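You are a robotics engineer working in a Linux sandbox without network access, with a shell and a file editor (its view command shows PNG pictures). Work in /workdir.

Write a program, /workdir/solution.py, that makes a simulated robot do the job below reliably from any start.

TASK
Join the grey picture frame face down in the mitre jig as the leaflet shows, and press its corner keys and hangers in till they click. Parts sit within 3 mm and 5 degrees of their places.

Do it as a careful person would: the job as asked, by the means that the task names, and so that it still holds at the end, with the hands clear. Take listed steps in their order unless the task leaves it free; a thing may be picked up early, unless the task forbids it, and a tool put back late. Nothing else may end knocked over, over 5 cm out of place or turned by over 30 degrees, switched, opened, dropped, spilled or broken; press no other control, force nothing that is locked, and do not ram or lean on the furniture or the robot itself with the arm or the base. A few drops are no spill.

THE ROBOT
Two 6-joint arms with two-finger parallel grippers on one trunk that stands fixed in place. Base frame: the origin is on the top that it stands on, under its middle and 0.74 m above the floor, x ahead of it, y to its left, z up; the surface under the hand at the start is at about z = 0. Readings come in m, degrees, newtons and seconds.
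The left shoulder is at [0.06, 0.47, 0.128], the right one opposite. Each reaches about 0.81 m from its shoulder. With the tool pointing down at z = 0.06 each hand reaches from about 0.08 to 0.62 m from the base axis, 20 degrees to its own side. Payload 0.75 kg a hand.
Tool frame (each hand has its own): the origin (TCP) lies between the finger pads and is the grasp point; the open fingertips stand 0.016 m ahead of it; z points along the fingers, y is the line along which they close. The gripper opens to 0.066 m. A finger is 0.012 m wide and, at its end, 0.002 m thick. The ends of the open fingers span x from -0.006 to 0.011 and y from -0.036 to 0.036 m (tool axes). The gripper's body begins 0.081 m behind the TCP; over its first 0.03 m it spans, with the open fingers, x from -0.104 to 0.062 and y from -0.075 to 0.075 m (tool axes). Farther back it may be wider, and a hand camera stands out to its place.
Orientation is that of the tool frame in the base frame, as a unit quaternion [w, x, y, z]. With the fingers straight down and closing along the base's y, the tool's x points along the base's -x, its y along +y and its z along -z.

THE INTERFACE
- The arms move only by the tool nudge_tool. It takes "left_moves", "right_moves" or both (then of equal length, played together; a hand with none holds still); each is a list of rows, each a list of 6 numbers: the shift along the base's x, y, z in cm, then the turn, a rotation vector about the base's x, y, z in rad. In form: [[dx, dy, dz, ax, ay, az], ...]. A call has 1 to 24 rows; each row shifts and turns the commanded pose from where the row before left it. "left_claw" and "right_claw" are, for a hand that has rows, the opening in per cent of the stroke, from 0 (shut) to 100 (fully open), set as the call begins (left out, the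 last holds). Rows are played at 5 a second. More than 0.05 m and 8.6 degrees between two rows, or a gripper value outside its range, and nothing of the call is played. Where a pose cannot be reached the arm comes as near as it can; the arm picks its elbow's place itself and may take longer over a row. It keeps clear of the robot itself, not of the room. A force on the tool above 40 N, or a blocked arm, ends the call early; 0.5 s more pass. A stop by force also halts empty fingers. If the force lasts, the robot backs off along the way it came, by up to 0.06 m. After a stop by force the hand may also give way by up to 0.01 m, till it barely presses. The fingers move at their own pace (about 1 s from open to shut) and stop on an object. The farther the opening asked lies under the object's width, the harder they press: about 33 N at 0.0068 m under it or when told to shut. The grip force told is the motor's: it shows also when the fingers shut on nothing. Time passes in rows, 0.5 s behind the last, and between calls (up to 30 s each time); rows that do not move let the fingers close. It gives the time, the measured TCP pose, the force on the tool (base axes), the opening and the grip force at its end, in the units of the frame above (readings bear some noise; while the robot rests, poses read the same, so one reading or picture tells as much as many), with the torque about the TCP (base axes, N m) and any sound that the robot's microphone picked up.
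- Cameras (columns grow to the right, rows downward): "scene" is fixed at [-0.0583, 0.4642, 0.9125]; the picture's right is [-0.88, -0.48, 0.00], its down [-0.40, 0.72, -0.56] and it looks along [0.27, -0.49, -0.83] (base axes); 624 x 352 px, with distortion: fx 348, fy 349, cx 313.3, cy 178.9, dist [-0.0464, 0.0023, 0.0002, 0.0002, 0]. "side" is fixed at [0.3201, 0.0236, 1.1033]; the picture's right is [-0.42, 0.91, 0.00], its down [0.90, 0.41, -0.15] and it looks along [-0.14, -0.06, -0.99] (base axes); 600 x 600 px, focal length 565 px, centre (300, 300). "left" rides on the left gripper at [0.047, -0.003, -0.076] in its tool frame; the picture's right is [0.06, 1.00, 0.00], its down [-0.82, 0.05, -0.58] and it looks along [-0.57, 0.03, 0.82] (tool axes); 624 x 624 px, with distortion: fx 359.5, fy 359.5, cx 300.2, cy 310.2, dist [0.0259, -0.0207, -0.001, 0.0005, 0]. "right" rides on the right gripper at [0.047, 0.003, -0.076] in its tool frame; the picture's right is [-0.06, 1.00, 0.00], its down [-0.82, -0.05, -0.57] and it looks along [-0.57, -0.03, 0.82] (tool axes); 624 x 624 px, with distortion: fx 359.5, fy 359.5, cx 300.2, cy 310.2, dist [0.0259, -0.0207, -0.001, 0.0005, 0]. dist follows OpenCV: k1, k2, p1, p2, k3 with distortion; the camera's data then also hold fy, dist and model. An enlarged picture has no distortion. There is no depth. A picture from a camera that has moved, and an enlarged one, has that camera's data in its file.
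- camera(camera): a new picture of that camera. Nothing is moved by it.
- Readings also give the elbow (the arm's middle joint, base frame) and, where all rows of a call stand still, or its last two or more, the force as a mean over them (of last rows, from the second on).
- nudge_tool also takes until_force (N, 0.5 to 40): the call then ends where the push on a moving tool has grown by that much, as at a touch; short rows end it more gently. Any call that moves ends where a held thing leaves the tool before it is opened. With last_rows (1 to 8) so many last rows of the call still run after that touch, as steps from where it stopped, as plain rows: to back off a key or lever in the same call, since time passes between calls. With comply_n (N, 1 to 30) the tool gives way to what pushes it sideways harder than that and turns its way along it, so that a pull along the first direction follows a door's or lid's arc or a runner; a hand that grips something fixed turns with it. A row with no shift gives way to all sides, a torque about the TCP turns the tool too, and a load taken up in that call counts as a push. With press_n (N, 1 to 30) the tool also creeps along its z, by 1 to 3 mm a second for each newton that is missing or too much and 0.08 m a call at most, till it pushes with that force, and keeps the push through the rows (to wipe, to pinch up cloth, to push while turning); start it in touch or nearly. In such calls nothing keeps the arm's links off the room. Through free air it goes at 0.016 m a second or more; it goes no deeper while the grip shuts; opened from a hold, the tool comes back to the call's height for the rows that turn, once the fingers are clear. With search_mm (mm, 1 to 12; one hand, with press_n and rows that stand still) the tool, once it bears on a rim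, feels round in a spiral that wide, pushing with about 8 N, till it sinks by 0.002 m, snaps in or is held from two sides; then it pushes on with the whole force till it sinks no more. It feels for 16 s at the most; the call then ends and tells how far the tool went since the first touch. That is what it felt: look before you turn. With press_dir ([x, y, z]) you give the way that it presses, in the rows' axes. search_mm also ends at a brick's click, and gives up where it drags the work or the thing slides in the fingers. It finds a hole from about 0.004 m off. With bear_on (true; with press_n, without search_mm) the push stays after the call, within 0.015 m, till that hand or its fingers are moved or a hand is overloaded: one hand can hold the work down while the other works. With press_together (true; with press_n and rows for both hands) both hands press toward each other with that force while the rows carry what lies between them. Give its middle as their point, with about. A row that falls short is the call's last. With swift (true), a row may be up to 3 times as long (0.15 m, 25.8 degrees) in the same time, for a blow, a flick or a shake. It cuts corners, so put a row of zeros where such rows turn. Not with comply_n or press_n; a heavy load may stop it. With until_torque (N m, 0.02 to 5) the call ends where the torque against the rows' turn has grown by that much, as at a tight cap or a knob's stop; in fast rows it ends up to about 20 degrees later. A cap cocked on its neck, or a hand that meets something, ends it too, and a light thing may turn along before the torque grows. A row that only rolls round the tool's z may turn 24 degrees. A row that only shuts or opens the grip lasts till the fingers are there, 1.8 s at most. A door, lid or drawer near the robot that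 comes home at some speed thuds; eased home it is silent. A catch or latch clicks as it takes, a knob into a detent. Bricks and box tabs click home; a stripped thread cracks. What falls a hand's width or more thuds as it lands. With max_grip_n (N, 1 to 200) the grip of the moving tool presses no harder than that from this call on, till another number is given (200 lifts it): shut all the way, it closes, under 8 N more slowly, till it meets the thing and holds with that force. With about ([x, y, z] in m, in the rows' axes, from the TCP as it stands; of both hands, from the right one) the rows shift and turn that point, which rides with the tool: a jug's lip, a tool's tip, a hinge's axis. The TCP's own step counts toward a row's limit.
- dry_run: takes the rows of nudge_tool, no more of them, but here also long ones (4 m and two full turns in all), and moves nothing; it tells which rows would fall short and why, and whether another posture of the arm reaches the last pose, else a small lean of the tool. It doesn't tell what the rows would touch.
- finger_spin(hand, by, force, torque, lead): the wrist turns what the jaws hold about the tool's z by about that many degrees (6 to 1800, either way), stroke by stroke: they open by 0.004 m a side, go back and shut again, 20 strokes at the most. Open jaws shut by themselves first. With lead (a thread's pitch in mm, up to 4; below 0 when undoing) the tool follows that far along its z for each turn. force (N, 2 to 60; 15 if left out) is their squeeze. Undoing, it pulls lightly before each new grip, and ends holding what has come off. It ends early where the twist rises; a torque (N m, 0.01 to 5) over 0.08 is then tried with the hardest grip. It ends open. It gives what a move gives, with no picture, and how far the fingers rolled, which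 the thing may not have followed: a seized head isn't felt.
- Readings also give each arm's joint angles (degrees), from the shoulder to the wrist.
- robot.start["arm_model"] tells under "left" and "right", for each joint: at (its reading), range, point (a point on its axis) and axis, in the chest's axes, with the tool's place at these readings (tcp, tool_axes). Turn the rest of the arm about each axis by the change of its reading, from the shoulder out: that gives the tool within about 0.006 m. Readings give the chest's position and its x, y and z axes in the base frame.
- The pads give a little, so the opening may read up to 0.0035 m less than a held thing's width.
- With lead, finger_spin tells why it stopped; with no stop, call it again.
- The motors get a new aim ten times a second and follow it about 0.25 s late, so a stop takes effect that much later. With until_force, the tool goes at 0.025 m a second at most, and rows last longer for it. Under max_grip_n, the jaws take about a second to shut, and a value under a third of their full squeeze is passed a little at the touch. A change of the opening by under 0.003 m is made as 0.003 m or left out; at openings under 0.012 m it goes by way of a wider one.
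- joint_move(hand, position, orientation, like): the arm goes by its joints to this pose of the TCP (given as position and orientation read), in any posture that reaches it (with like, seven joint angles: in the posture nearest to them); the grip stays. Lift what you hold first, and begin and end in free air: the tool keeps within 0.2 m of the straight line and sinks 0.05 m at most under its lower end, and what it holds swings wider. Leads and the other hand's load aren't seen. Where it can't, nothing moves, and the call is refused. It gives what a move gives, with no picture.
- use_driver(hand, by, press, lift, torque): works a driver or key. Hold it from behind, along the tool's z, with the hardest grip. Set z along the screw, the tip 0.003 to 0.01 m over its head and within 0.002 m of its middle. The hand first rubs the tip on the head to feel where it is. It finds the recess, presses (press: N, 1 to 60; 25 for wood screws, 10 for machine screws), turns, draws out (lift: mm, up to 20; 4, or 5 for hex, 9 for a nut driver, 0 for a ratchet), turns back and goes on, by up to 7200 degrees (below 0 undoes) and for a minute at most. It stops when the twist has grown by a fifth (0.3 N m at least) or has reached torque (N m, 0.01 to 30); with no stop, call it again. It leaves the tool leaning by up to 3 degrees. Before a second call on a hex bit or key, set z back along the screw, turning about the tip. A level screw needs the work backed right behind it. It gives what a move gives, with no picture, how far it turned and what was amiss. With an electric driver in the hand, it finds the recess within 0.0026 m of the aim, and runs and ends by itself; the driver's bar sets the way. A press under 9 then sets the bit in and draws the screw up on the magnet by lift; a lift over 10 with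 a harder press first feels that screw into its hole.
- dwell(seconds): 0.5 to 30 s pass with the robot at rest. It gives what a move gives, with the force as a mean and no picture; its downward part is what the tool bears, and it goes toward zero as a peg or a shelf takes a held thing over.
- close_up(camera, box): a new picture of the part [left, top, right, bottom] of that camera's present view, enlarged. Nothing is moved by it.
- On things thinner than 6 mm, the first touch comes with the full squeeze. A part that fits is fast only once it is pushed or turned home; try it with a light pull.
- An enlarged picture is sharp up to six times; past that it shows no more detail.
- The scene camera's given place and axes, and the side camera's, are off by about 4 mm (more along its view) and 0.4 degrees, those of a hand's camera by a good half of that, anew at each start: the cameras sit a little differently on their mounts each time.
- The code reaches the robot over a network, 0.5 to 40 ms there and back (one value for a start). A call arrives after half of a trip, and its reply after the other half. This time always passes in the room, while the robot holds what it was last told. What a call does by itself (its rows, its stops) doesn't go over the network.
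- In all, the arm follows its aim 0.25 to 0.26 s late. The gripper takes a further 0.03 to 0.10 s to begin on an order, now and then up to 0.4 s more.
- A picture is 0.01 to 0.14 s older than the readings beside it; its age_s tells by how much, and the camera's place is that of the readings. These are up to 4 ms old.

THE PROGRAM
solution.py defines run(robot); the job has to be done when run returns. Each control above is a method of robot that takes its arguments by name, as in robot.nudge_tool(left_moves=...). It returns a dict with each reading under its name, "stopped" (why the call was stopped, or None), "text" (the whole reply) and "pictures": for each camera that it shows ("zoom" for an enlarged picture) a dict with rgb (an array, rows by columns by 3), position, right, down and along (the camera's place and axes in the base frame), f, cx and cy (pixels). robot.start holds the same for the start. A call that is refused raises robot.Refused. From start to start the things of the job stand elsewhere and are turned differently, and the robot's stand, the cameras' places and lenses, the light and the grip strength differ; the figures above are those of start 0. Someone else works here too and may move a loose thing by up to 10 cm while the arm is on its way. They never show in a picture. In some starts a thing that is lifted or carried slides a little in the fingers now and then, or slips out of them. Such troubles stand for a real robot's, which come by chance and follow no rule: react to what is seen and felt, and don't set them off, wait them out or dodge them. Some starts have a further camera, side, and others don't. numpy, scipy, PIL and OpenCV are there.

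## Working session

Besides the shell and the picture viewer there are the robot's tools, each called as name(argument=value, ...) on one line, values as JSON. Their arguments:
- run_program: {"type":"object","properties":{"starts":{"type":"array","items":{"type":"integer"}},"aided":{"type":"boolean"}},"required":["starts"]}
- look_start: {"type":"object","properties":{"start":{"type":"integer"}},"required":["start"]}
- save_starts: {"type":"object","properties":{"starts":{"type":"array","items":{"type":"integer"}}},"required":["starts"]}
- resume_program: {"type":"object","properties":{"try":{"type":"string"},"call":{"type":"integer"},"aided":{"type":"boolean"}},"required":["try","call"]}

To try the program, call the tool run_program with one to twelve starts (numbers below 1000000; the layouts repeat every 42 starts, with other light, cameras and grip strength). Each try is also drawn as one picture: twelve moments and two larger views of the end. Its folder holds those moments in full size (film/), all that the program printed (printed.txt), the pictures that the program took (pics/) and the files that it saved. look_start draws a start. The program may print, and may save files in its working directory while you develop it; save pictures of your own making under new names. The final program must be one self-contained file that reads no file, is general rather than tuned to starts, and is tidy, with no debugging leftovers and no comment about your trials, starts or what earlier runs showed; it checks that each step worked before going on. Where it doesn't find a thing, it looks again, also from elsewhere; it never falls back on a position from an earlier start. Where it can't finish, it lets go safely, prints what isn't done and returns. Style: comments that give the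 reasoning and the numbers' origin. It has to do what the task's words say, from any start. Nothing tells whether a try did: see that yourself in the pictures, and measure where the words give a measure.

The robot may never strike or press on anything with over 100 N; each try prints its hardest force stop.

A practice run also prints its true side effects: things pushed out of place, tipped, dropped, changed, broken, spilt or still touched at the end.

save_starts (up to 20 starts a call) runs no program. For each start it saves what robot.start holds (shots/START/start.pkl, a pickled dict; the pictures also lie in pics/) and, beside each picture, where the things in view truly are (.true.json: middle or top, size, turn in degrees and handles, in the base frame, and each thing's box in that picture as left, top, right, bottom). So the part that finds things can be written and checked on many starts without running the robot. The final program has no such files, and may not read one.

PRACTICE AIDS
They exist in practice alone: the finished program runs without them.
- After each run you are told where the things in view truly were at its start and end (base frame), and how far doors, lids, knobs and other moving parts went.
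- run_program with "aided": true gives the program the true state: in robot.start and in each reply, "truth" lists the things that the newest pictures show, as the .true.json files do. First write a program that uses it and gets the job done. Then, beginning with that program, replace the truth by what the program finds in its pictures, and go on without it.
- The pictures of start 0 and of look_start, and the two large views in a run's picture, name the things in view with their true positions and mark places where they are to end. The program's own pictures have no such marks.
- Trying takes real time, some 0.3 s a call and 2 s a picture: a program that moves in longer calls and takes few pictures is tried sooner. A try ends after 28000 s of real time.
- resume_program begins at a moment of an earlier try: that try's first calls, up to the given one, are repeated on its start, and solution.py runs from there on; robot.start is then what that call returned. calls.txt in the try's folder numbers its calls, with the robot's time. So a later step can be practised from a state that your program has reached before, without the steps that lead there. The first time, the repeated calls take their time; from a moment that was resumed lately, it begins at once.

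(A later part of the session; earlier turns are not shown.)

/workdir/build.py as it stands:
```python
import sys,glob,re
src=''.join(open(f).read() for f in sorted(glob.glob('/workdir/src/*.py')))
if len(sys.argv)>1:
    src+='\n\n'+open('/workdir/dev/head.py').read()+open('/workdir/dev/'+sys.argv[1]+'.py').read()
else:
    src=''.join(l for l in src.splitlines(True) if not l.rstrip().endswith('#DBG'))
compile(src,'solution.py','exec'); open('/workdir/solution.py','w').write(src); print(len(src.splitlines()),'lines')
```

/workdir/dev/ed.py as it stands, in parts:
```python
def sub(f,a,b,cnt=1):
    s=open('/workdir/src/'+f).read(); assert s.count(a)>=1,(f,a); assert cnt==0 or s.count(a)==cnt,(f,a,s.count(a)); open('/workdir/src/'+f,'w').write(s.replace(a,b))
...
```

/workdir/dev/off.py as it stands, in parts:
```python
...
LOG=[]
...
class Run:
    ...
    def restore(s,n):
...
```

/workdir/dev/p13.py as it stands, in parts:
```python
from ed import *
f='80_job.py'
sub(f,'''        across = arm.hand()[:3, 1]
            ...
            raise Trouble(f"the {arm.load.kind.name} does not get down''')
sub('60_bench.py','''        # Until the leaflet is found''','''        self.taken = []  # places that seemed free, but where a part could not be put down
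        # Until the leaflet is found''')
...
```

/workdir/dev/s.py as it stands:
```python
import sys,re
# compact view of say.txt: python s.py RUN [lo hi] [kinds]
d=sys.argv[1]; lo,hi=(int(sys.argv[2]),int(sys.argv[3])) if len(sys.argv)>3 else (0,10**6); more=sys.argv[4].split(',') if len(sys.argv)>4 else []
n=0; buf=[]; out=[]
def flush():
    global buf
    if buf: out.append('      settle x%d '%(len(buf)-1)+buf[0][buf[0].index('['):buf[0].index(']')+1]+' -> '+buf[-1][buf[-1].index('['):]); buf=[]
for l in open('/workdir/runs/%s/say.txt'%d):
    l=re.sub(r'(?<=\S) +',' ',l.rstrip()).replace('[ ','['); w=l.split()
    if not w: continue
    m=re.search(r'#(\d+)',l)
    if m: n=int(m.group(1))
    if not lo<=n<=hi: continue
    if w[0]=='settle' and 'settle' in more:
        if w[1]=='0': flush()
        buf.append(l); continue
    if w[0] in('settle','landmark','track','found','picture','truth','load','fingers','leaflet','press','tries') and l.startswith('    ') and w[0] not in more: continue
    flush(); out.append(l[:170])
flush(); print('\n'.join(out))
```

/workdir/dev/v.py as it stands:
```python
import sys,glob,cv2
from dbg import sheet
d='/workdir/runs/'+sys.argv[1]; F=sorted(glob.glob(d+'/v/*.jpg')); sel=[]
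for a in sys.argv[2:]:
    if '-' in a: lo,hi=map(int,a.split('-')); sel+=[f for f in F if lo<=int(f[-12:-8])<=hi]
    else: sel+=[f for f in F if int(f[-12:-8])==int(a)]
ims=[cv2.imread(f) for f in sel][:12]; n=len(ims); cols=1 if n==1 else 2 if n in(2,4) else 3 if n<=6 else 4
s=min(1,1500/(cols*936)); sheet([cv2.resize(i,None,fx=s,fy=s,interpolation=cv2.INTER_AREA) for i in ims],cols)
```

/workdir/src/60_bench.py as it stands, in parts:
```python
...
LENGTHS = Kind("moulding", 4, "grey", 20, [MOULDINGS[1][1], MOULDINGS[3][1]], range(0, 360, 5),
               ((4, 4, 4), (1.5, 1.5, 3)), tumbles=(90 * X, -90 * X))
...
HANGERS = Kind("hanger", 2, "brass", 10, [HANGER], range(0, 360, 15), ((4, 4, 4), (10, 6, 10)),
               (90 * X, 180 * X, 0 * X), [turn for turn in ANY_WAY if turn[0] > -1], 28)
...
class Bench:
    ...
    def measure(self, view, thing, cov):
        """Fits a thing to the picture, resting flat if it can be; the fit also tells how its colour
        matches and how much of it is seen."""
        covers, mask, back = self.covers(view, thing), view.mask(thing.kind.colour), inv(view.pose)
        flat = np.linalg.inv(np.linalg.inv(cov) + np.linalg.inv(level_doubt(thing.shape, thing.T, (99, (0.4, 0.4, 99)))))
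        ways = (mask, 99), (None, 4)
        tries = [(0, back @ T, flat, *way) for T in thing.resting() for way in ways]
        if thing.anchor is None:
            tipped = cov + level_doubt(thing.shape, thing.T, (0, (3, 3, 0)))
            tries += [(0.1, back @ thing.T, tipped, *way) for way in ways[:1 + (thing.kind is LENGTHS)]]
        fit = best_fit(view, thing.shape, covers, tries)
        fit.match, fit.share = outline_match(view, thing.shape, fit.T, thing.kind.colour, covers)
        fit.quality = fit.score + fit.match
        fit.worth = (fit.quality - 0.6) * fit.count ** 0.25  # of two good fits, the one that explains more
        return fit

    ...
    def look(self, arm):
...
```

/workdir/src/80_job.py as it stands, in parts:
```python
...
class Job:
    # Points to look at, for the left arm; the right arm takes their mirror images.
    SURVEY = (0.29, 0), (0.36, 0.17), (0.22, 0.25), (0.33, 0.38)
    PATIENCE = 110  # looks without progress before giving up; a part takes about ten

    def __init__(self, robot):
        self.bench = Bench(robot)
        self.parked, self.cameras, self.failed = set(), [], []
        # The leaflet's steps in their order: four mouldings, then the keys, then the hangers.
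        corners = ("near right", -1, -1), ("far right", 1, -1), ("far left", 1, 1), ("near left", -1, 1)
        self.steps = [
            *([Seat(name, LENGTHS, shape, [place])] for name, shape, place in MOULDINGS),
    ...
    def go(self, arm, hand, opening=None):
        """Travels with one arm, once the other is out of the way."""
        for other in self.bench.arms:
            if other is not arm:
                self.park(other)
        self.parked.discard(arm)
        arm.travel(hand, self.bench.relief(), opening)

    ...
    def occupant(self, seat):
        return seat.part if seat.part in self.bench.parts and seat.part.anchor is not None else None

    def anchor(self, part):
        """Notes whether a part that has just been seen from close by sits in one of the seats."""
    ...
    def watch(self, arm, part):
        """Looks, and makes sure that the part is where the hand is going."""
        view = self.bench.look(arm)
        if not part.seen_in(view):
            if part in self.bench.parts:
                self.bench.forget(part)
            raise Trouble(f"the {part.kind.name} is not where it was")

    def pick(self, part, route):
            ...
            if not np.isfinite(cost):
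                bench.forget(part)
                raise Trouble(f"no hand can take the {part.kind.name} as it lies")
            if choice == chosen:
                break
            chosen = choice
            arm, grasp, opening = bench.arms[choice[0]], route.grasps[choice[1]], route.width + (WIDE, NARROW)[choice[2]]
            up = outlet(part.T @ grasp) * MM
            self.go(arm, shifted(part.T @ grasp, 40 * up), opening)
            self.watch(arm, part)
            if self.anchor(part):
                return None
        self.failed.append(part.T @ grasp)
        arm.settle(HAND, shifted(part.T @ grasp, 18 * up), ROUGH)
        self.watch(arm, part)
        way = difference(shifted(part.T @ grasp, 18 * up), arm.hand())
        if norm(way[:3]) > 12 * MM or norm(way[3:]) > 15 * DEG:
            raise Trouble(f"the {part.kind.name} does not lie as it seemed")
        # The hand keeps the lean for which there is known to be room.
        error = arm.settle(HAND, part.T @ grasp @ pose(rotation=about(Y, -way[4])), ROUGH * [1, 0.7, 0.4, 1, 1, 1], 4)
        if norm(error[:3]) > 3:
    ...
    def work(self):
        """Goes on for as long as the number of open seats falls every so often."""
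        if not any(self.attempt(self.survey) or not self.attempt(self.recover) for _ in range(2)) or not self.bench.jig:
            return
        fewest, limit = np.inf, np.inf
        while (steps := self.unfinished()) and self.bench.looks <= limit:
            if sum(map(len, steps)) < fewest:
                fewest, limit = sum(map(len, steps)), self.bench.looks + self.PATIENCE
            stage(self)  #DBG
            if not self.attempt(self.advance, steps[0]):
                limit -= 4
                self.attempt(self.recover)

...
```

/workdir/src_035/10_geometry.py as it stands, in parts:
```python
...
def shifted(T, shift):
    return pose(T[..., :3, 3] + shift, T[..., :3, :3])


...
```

```bash
cd /workdir; python dev/s.py 036_start43 | grep -v "^==" | cut -c1-150 | head -120
```

```text
  TURNED [258.6 -105.9 9.1] -0.90
  TURNED [317.3 -168.8 29.4] -1.00
  FORGET moulding [291.2 -35.6 25.1] 0.62/0.07/0.50 False
  hunt moulding [362.9 74.2 25.7] 3
  pick moulding [366.8 71.1 23.7] cost 1.4 0 25 0
  pick moulding [209.6 69.4 17.9] cost 8.4 0 44 1
  REFOUND corner key [0.3 -0.1 -0.2 -0.3 -0.0 -0.1] 1.22 1.32
  pick moulding [289.4 176.1 21.6] cost 0.9 0 5 0
  pick moulding [291.4 -37.0 22.6] cost 1.3 1 15 0
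  pick corner key [364.2 -328.3 9.8] cost 0.6 1 4 0
  pick corner key [364.5 -329.9 8.1] cost 0.6 1 4 0
  gripped 12.9
  to near right corner key [205.6 -46.8 34.0] [0.0 0.0 0.5] hand z [-0.0 -0.0 -1.0] x 0.0
      #52 {'heard': 'snap'} stopped in row 4 (right hand): it sank and bears again, or is held from two sides; the commanded pose is now the measured 
  seek [0.4 0.7 -8.2] [1.0 3.1 4.8] True
  inserted [0.8 -0.4 0.9]
  confirm near right corner key True False 0.92/0.97 [0.8 -0.8 0.5] True [0.6 -0.4 0.5] 0.92
  pick corner key [183.0 -124.3 13.3] cost 1.4 1 16 0
  pick corner key [182.4 -122.7 10.9] cost -0.3 1 16 0
  gripped 12.9
  to far right corner key [377.8 -44.7 34.0] [0.0 0.0 90.5] hand z [0.5 -0.0 -0.9] x 0.5
      #79 {} stopped in row 4 (right hand): it sank and bears again, or is held from two sides; the commanded pose is now the measured one
  seek [-0.9 -0.3 -5.4] [-2.8 -1.2 2.6] False
  inserted [1.0 4.0 5.9]
  confirm far right corner key False False 0.87/0.92 [1.1 4.1 2.1] True [1.3 4.9 2.0] 0.89
  press far right corner key right 5 0.4
      #94 {'heard': 'snap'} None
  confirm far right corner key True False 0.90/0.93 [0.3 1.8 1.3] True [0.4 2.1 1.3] 0.90
  pick corner key [318.2 -168.8 26.4] cost 15.8 1 73 0
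  pick corner key [317.8 -168.5 26.1] cost 14.8 1 73 0
  FORGET corner key [260.9 -98.4 15.6] 0.41/0.15/1.00 True
  gripped 12.9
  to rest [300.2 73.5 14.0] [52.4 90.7 90.7] hand z [0.6 0.3 -0.7] x -0.7
  released False [289.6 89.7 33.4]
  hunt corner key [260.9 -98.4 15.6] 6
  TURNED [258.8 -101.2 7.0] -1.00
  pick corner key [289.6 89.7 33.4] cost 8.2 0 57 0
  pick corner key [289.7 90.1 33.7] cost 7.3 0 57 0
  gripped 12.9
  to rest [148.5 150.7 0.5] [20.0 -0.0 89.2] hand z [0.7 0.2 -0.7] x -0.6
  released False [132.9 170.9 8.7]
  pick corner key [132.9 170.9 8.7] cost 0.5 0 15 0
  pick corner key [132.7 171.1 7.2] cost -0.5 0 15 0
  gripped 12.9
  to near left corner key [205.1 185.4 34.0] [0.0 0.0 -89.7] hand z [-0.1 0.0 -1.0] x -0.1
      #162 {'heard': 'snap'} stopped in row 4 (left hand): it sank and bears again, or is held from two sides; the commanded pose is now the measured 
  seek [0.7 -1.3 -6.1] [-0.9 0.7 3.5] True
  inserted [1.2 0.7 2.4]
  confirm near left corner key True False 0.90/0.80 [0.5 -0.2 0.8] True [0.6 0.9 0.9] 0.90
  pick corner key [258.8 -101.2 14.5] cost 18.0 1 74 0
TROUBLE the corner key is not where it was
  hunt corner key [258.8 -101.2 14.5] 6
  TURNED [259.8 -101.1 12.6] -0.97
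  pick corner key [259.6 -101.4 13.6] cost 16.4 1 72 0
TROUBLE the corner key is not where it was
  hunt corner key [259.6 -101.4 13.6] 6
  TURNED [259.8 -100.9 11.6] -0.97
  pick corner key [259.5 -101.5 13.4] cost 16.4 1 72 0
TROUBLE the corner key is not where it was
  hunt corner key [259.5 -101.5 13.4] 6
  TURNED [259.5 -102.2 8.7] -1.00
  pick corner key [259.4 -101.9 13.6] cost 18.0 1 74 0
TROUBLE the corner key is not where it was
  hunt corner key [259.4 -101.9 13.6] 6
  TURNED [259.8 -101.4 10.3] -0.98
  pick corner key [259.5 -101.9 13.8] cost 18.2 1 74 0
TROUBLE the corner key is not where it was
  hunt corner key [259.5 -101.9 13.8] 6
  TURNED [259.8 -101.7 12.2] -0.95
  pick corner key [259.8 -101.5 13.5] cost 15.5 1 72 0
TROUBLE the corner key is not where it was
  hunt corner key [259.8 -101.5 13.5] 6
  TURNED [260.0 -101.7 12.1] -0.95
  pick corner key [259.7 -101.0 14.5] cost 15.5 1 72 0
TROUBLE the corner key is not where it was
  hunt corner key [259.7 -101.0 14.5] 6
  TURNED [262.4 -98.3 2.0] -0.98
  pick corner key [259.9 -103.8 14.3] cost 21.9 1 74 0
TROUBLE the corner key is not where it was
  hunt corner key [259.9 -103.8 14.3] 6
  TURNED [260.0 -102.3 9.9] -1.00
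  pick corner key [260.2 -103.4 14.6] cost 17.9 1 74 0
TROUBLE the corner key is not where it was
  hunt corner key [260.2 -103.4 14.6] 6
  TURNED [258.7 -101.1 7.0] -0.99
  pick corner key [259.9 -101.4 13.2] cost 15.9 1 72 0
TROUBLE the corner key is not where it was
  hunt corner key [259.9 -101.4 13.2] 6
  TURNED [262.4 -99.9 0.6] -1.00
  pick corner key [259.6 -101.9 13.7] cost 18.3 1 74 0
TROUBLE the corner key is not where it was
  hunt corner key [259.6 -101.9 13.7] 6
  TURNED [260.3 -102.5 10.5] -1.00
  pick corner key [259.8 -103.2 14.3] cost 18.1 1 74 0
TROUBLE the corner key is not where it was
  hunt corner key [259.8 -103.2 14.3] 6
  TURNED [259.6 -102.1 7.4] -1.00
  pick corner key [259.6 -102.1 13.9] cost 18.1 1 74 0
TROUBLE the corner key is not where it was
  hunt corner key [259.6 -102.1 13.9] 6
  TURNED [259.7 -102.1 8.4] -1.00
  pick corner key [259.7 -102.1 14.4] cost 18.0 1 74 0
TROUBLE the corner key is not where it was
  hunt corner key [259.7 -102.1 14.4] 6
  TURNED [259.6 -101.7 13.0] -0.95
  pick corner key [260.0 -102.0 12.6] cost 16.2 1 72 0
  TURNED [260.6 -104.2 13.1] -0.99
  pick corner key [260.3 -95.9 15.2] cost 15.4 1 72 0
  FORGET corner key [260.3 -95.9 15.2] 0.51/0.17/0.76 True
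TROUBLE the corner key is not where it was
  hunt corner key [260.3 -95.9 15.2] 8
  TURNED [260.0 -102.0 11.6] -0.95
  pick corner key [259.6 -101.2 14.6] cost 16.1 1 73 0
TROUBLE the corner key is not where it was
  hunt corner key [259.6 -101.2 14.6] 8
  TURNED [262.7 -96.0 0.8] -0.98
  hunt corner key [262.9 -96.8 1.0] 8
  TURNED [259.8 -101.1 12.0] -0.97
  pick corner key [259.5 -101.5 13.4] cost 16.9 1 75 0
  pick corner key [259.8 -101.6 13.1] cost 16.1 1 75 0
```

```bash
cd /workdir; python dev/s.py 036_start43 | grep -v "^==" | cut -c1-150 | tail -22; python dev/s.py 036_start43 165 176 track,picture,truth | cut -c1-150 | grep -v "mould\|hanger"; cd dev; python v.py 036_start43 166-176
```

```text
  TURNED [259.8 -101.1 12.0] -0.97
  pick corner key [259.5 -101.5 13.4] cost 16.9 1 75 0
  pick corner key [259.8 -101.6 13.1] cost 16.1 1 75 0
  TURNED [259.9 -101.4 13.0] -0.97
  REFOUND corner key [-0.2 0.8 6.5 -13.9 0.7 -0.3] 1.17 1.52
  gripped 12.9
  to rest [301.8 72.8 14.0] [52.4 90.7 90.7] hand z [0.7 0.4 -0.6] x -0.8
  TURNED [309.1 100.0 25.0] -0.94
  released False [292.0 88.3 33.0]
  pick corner key [292.0 88.3 33.0] cost 8.2 0 57 0
  pick corner key [291.4 88.7 33.9] cost 7.3 0 57 0
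  gripped 12.9
  to rest [150.1 150.2 0.5] [20.0 -0.0 89.2] hand z [0.7 0.2 -0.7] x -0.6
  released False [134.7 169.5 8.5]
  pick corner key [134.7 169.5 8.5] cost 0.6 0 14 0
  pick corner key [133.1 169.6 7.5] cost -0.5 0 14 0
  gripped 12.9
  to far left corner key [377.7 185.9 34.0] [-0.0 -0.0 -179.7] hand z [-0.0 -0.0 -1.0] x -0.0
      #329 {} stopped in row 4 (left hand): it sank and bears again, or is held from two sides; the commanded pose is now the measured one
  seek [0.7 -1.5 -6.8] [-1.7 3.2 0.6] False
  inserted [0.9 1.7 5.9]
  confirm far left corner key False False 0.81/0.68 [0.9 1.4 2.8] True [0.8 1.8 3.0] 0.83
    picture #167 left tips [233.6 178.0 68.5]
      truth corner key [224.0 166.0 34.0] -90.0 0 err [-0.8 -0.8 0.0] dyaw 0.8 tilt 0.4
  confirm near left corner key True False 0.90/0.80 [0.5 -0.2 0.8] True [0.6 0.9 0.9] 0.90
== stage #167 t=701 wall 364 277MB ['far left corner key']
  pick corner key [258.8 -101.2 14.5] cost 18.0 1 74 0
    track corner key [258.8 -101.2 14.5] 0.50/0.34/0.90 [0.9 2.6 0.5 0.1 -0.5 -0.7]
    picture #171 right tips [248.4 -110.9 48.0]
TROUBLE the corner key is not where it was
== stage #172 t=718 wall 378 277MB ['far left corner key']
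  hunt corner key [258.8 -101.2 14.5] 6
  TURNED [259.8 -101.1 12.6] -0.97
    picture #174 right tips [243.5 -131.9 179.9]
  pick corner key [259.6 -101.4 13.6] cost 16.4 1 72 0
    track corner key [259.6 -101.4 13.6] 0.49/0.42/0.91 [0.0 2.3 -4.9 13.1 -2.9 -0.5]
    picture #176 right tips [247.9 -111.4 52.5]
TROUBLE the corner key is not where it was
```

View /workdir/dev/m.png

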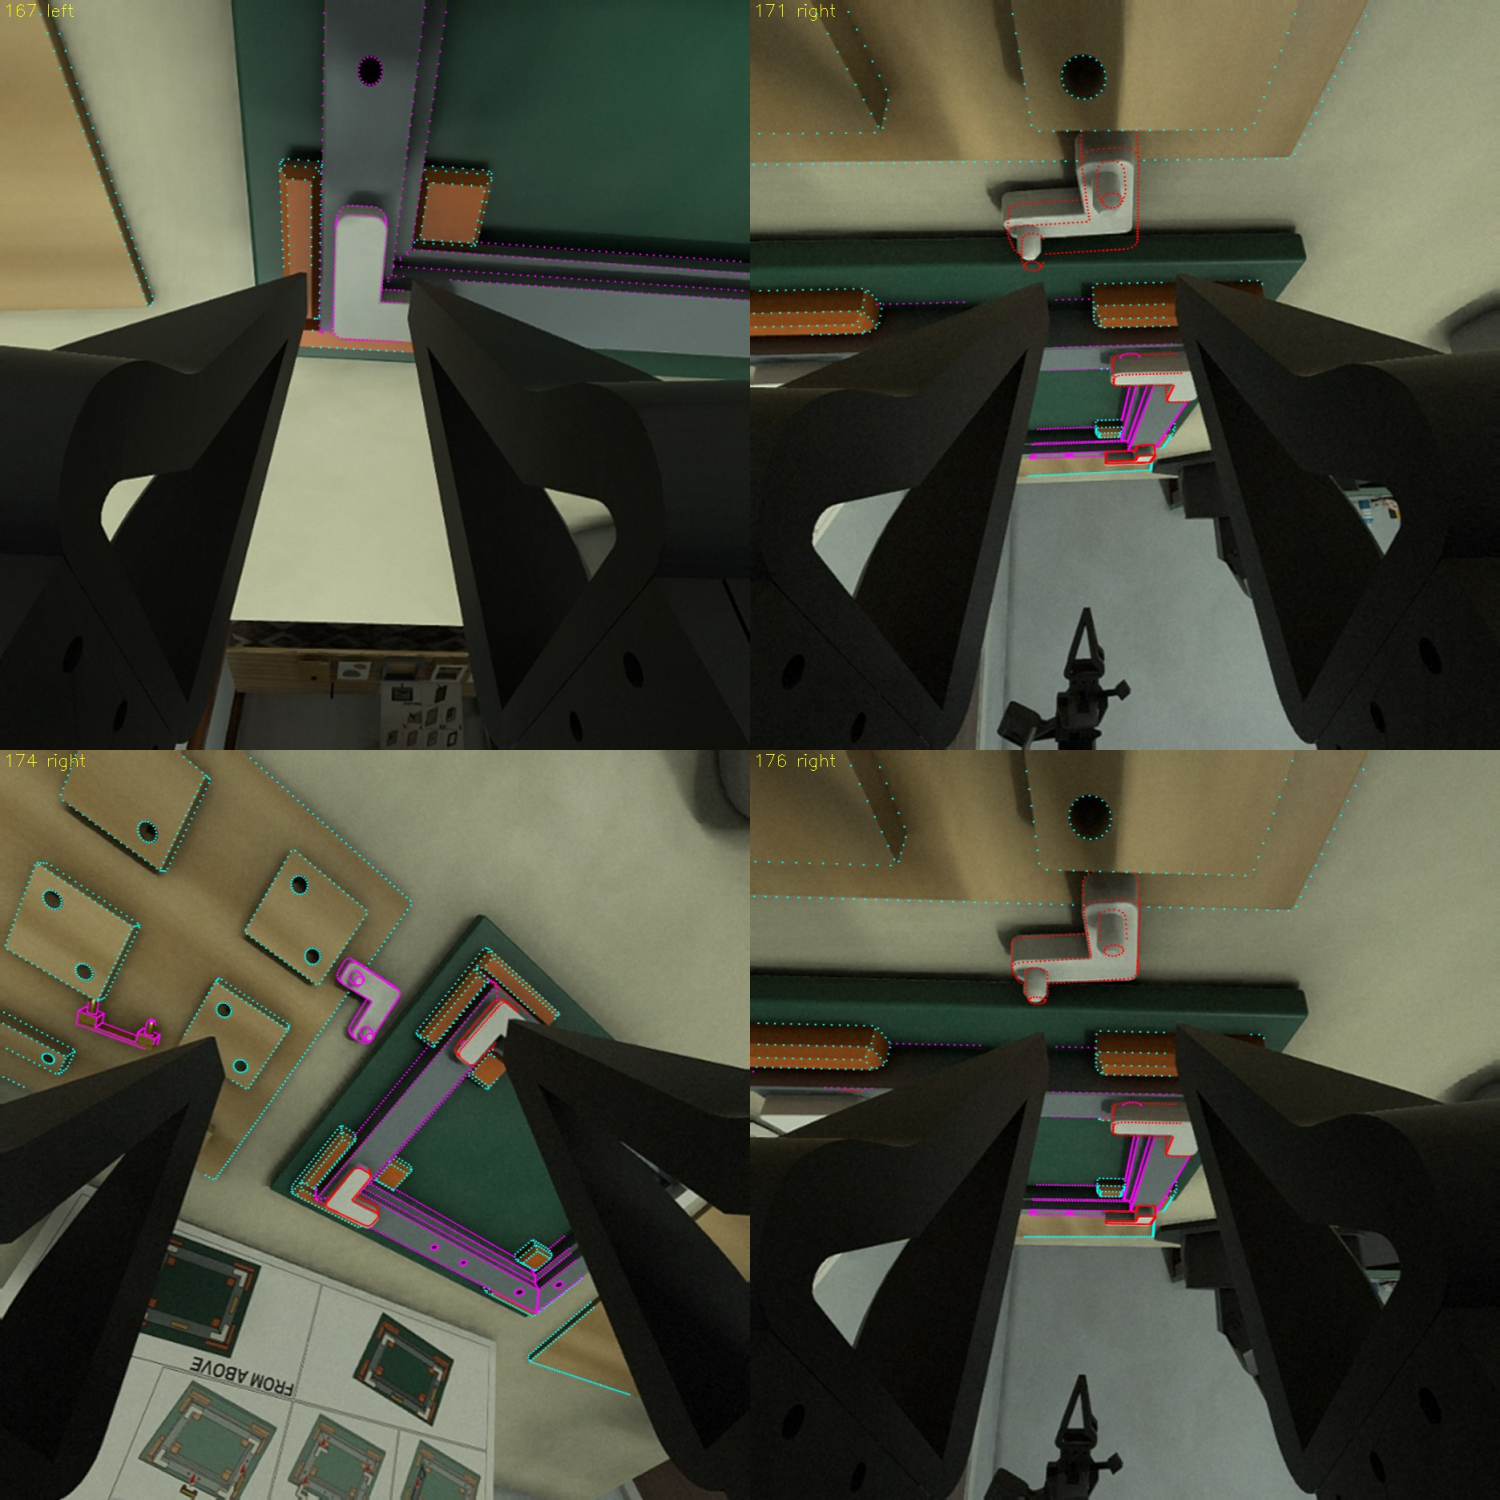

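```bash
cd /workdir/dev; cat > p14.py <<'E'
from ed import *
sub('60_bench.py','ways[:1 + (thing.kind is LENGTHS)]','ways[:1 + (thing.kind is not HANGERS)]')
f='80_job.py'
sub(f,'''            self.go(arm, shifted(part.T @ grasp, 40 * up), opening)
            self.watch(arm, part)
            if self.anchor(part):
                return None
''','''            self.failed.append(part.T @ grasp)  # till it has worked
            self.go(arm, shifted(part.T @ grasp, 40 * up), opening)
            self.watch(arm, part)
            self.failed.pop()
            if self.anchor(part):
                return None
''')
sub(f,'PATIENCE = 110','PATIENCE = 160')
sub(f,'''            if sum(map(len, steps)) < fewest:
                fewest, limit = sum(map(len, steps)), self.bench.looks + self.PATIENCE
''','''            left = sum(1 if self.occupant(seat) else 2 for step in steps for seat in step)
            if left < fewest:
                fewest, limit = left, self.bench.looks + self.PATIENCE
''')
E
python p14.py; cat > t8.py <<'E'
from off import *
import sys
r=Run(sys.argv[1])
for n in sorted(r.snaps):
    if int(sys.argv[2])<=n<=int(sys.argv[3]):
        b,arm=r.restore(n); LOG.clear(); b.look(arm)
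        for i,l in enumerate(LOG):
            if sys.argv[4] in l and ('track' in l or 'FORGET' in l): print(n,LOG[i-1].strip()[:60],'|',' '.join(l.split())[:120])
E
python t8.py 036_start43 171 225 "track corner"
```

```text
171 tries 0.44 0.50 0.46 0.52 | track corner key [ 258.8 -101.2 14.5] 0.50/0.34/0.90 [ 0.9 2.6 0.5 0.1 -0.5 -0.7]
176 tries 0.41 0.49 0.44 0.81 | track corner key [ 259.6 -101.4 13.6] 0.81/0.65/1.00 [ 0.2 0.6 -1.0 -1.0 -2.9 -0.5]
181 tries 0.49 0.49 0.46 0.81 | track corner key [ 259.5 -101.5 13.4] 0.81/0.68/0.96 [ 0.4 0.4 -0.6 -1.9 -2.3 -0.3]
188 tries 0.45 0.43 0.48 0.56 | track corner key [ 259.4 -101.9 13.6] 0.56/0.30/0.88 [ 0.6 0.0 0.0 -1.7 -3.3 -0.4]
193 tries 0.47 0.48 0.43 0.57 | track corner key [ 259.5 -101.9 13.8] 0.48/0.35/0.90 [ 0.3 1.1 0.3 -0.1 -0.3 -0.1]
200 tries 0.44 0.46 0.44 0.81 | track corner key [ 259.8 -101.5 13.5] 0.81/0.68/0.98 [ 0.4 0.4 -0.4 0.1 -0.4 0.2]
209 tries 0.45 0.46 0.52 0.82 | track corner key [ 259.7 -101.0 14.5] 0.82/0.66/1.00 [ 0.2 0.7 -0.8 1.9 -2.9 -0.2]
214 tries 0.50 0.48 0.40 0.48 | track corner key [ 259.9 -103.8 14.3] 0.50/0.60/0.85 [ 1.0 2.4 1.1 -0.2 -0.1 2.7]
219 tries 0.45 0.45 0.41 0.49 | track corner key [ 260.2 -103.4 14.6] 0.45/0.35/1.00 [ 1.8 -9.7 -0.3 0.7 -0.6 3.3]
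224 tries 0.44 0.48 0.52 0.82 | track corner key [ 259.9 -101.4 13.2] 0.82/0.66/1.00 [ 0.0 0.7 -0.7 -0.3 -0.9 -0.7]
```

```bash
cd /workdir; python build.py e_job
```

```text
2049 lines
```

resume_program(try="034_start45", call=61, aided=true)

```text
start 45: the program ran to its end; ended at 1017 s after 472 calls; force stops 1, the hardest at 40 N; side effects: none; picture: runs/037_start45/film.png
truly, at the start (base frame, m): plain long moulding middle [0.411, 0.206, 0.016], turned -172.0 degrees; plain short moulding middle [0.344, 0.361, 0.016], turned 16.0 degrees; drilled long moulding middle [0.289, 0.27, 0.016], turned 11.0 degrees; drilled short moulding middle [0.366, 0.14, 0.016], turned 6.0 degrees; corner key middle [0.202, -0.342, 0.017], turned 157.0 degrees; corner key middle [0.252, -0.448, 0.015], turned -130.0 degrees; corner key middle [0.317, -0.293, 0.017], turned 24.0 degrees; corner key middle [0.432, -0.291, 0.009], turned -161.0 degrees; bridge hanger middle [0.353, -0.425, 0.011], turned -104.0 degrees; bridge hanger middle [0.41, -0.36, 0.011], turned -71.0 degrees; mitre jig middle [0.29, -0.08, 0.014], turned -90.0 degrees; joining leaflet middle [0.575, -0.08, 0.133], turned -90.0 degrees; moulding board middle [0.295, 0.24, 0.003], turned -79.0 degrees; fittings board middle [0.304, -0.372, 0.009], turned -84.0 degrees; lantern plinth middle [0.54, -0.531, 0.012], turned -62.0 degrees
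truly, at the end (base frame, m): plain long moulding middle [0.214, -0.08, 0.024], turned -90.0 degrees; plain short moulding middle [0.29, -0.186, 0.024], turned 0.0 degrees; drilled long moulding middle [0.367, -0.08, 0.024], turned 90.0 degrees; drilled short moulding middle [0.291, 0.026, 0.024], turned 180.0 degrees; corner key middle [0.357, -0.177, 0.034], turned 90.0 degrees; corner key middle [0.224, -0.177, 0.034], turned 1.0 degrees; corner key middle [0.357, 0.017, 0.034], turned -179.0 degrees; corner key middle [0.223, 0.017, 0.034], turned -91.0 degrees; bridge hanger middle [0.37, -0.08, 0.035], turned 90.0 degrees; bridge hanger middle [0.291, 0.029, 0.035], turned 1.0 degrees; fittings board middle [0.302, -0.376, 0.009], turned -84.0 degrees; lantern plinth middle [0.54, -0.531, 0.012], turned -62.0 degrees; moulding board middle [0.295, 0.24, 0.003], turned -79.0 degrees
Setback: the right arm was stopped in row 13 (right hand): the held thing left the tool; the commanded pose is now the measured one
The frame is joined; all keys and hangers are in.
```

```bash
cd /workdir; python dev/s.py 037_start45 0 230 | cut -c1-150 | head -80; grep "== stage" runs/037_start45/say.txt | tail -1
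```

```text
== stage #18 t=182 wall 51 277MB ['drilled long moulding']
  hunt moulding [413.5 -48.8 7.9] 4
  hunt moulding [404.4 -77.0 20.0] 1
  hunt moulding [200.0 450.0 0.0] 0
  hunt moulding [380.0 450.0 0.0] 0
  hunt moulding [420.6 -1.8 35.7] 1
  TURNED [617.7 -21.8 4.1] -0.95
  hunt moulding [380.0 300.0 0.0] 0
  hunt moulding [200.0 150.0 0.0] 0
  hunt moulding [200.0 300.0 0.0] 0
  hunt moulding [380.0 150.0 0.0] 0
  hunt moulding [380.0 -0.0 0.0] 0
  hunt moulding [200.0 -450.0 0.0] 0
  hunt moulding [200.0 -150.0 0.0] 0
  hunt moulding [380.0 -300.0 0.0] 0
  FORGET hanger [398.7 -345.3 15.6] 0.33/0.21/0.97 True
  hunt moulding [200.0 -300.0 0.0] 0
  hunt moulding [380.0 -150.0 0.0] 0
  pick moulding [417.1 -38.3 21.5] cost 14.7 1 71 0
  pick moulding [416.5 -46.1 28.6] cost 13.3 1 71 0
  gripped 19.2
  to rest [123.4 -139.6 24.0] [35.2 -35.2 -84.9] hand z [-0.7 -0.1 -0.7] x 0.1
== stage #92 t=431 wall 266 277MB ['drilled long moulding']
  hunt moulding [138.4 -139.0 13.4] 1
  pick moulding [137.7 -140.1 10.0] cost 0.4 1 5 0
  pick moulding [137.5 -140.5 10.0] cost -0.5 1 5 0
  gripped 27.3
  to drilled long moulding [367.0 -81.1 34.0] [0.0 0.0 89.6] hand z [-0.0 0.0 -1.0] x 0.0
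      #107 {} stopped in row 13 (right hand): the held thing left the tool; the commanded pose is now the measured one
TROUBLE the right arm was stopped in row 13 (right hand): the held thing left the tool; the commanded pose is now the measured one
== stage #108 t=456 wall 285 277MB ['drilled long moulding']
  hunt moulding [229.0 -95.0 10.0] 1
  pick moulding [208.6 -101.1 24.3] cost 0.4 1 5 0
  pick moulding [208.6 -101.1 24.2] cost -0.6 1 5 0
  gripped 27.3
  to drilled long moulding [366.9 -81.1 34.0] [0.0 0.0 89.6] hand z [-0.0 0.0 -1.0] x 0.0
  laid [0.4 -0.2 0.2]
  released True [367.2 -81.7 23.4]
== stage #136 t=494 wall 330 277MB ['plain long moulding']
  pick moulding [413.3 206.4 13.5] cost 1.0 0 2 0
  pick moulding [413.0 203.5 15.1] cost -0.0 0 2 0
  gripped 27.3
  to plain long moulding [215.0 -80.1 34.0] [-0.0 -0.0 -90.4] hand z [0.0 -0.3 -1.0] x -0.3
  laid [1.3 0.3 0.5]
  released True [215.1 -78.6 24.5]
== stage #160 t=531 wall 371 277MB ['drilled short moulding']
  pick moulding [367.6 141.4 13.3] cost 0.4 0 4 0
  pick moulding [368.8 138.4 15.5] cost -0.6 0 4 0
  gripped 27.3
  to drilled short moulding [291.7 25.2 34.0] [0.0 0.0 179.6] hand z [0.0 -0.0 -1.0] x 0.0
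  laid [0.4 0.1 0.4]
  released True [291.1 24.9 24.0]
== stage #186 t=569 wall 413 277MB ['plain short moulding']
  pick moulding [346.6 366.4 13.0] cost 5.7 0 4 0
  pick moulding [348.3 360.1 16.4] cost 4.7 0 4 0
  gripped 27.3
  to rest [131.3 -19.6 20.0] [-0.0 -0.0 -90.0] hand z [-0.0 0.0 -1.0] x 0.0
  REFOUND corner key [-7.8 10.7 -3.7 0.4 0.8 1.0] 1.29 1.40
  released False [132.1 -19.3 9.6]
== stage #205 t=600 wall 447 277MB ['plain short moulding']
  pick moulding [132.1 -19.3 9.6] cost 0.3 1 5 0
  pick moulding [132.1 -18.6 9.7] cost -0.7 1 5 0
  gripped 27.3
  to plain short moulding [290.2 -186.7 34.0] [0.0 0.0 -0.4] hand z [0.0 0.0 -1.0] x 0.0
  laid [1.0 0.1 0.3]
== stage #458 t=989 wall 906 277MB ['left hanger']
```

```bash
cd /workdir; cp -r src src_037; sed -i 's/^NL,NK,NH=.*/NL,NK,NH=2,2,2/' dev/e_grem.py; python build.py e_grem; rm -rf runs/01* runs/02[0-7]*
```

```text
2069 lines
```

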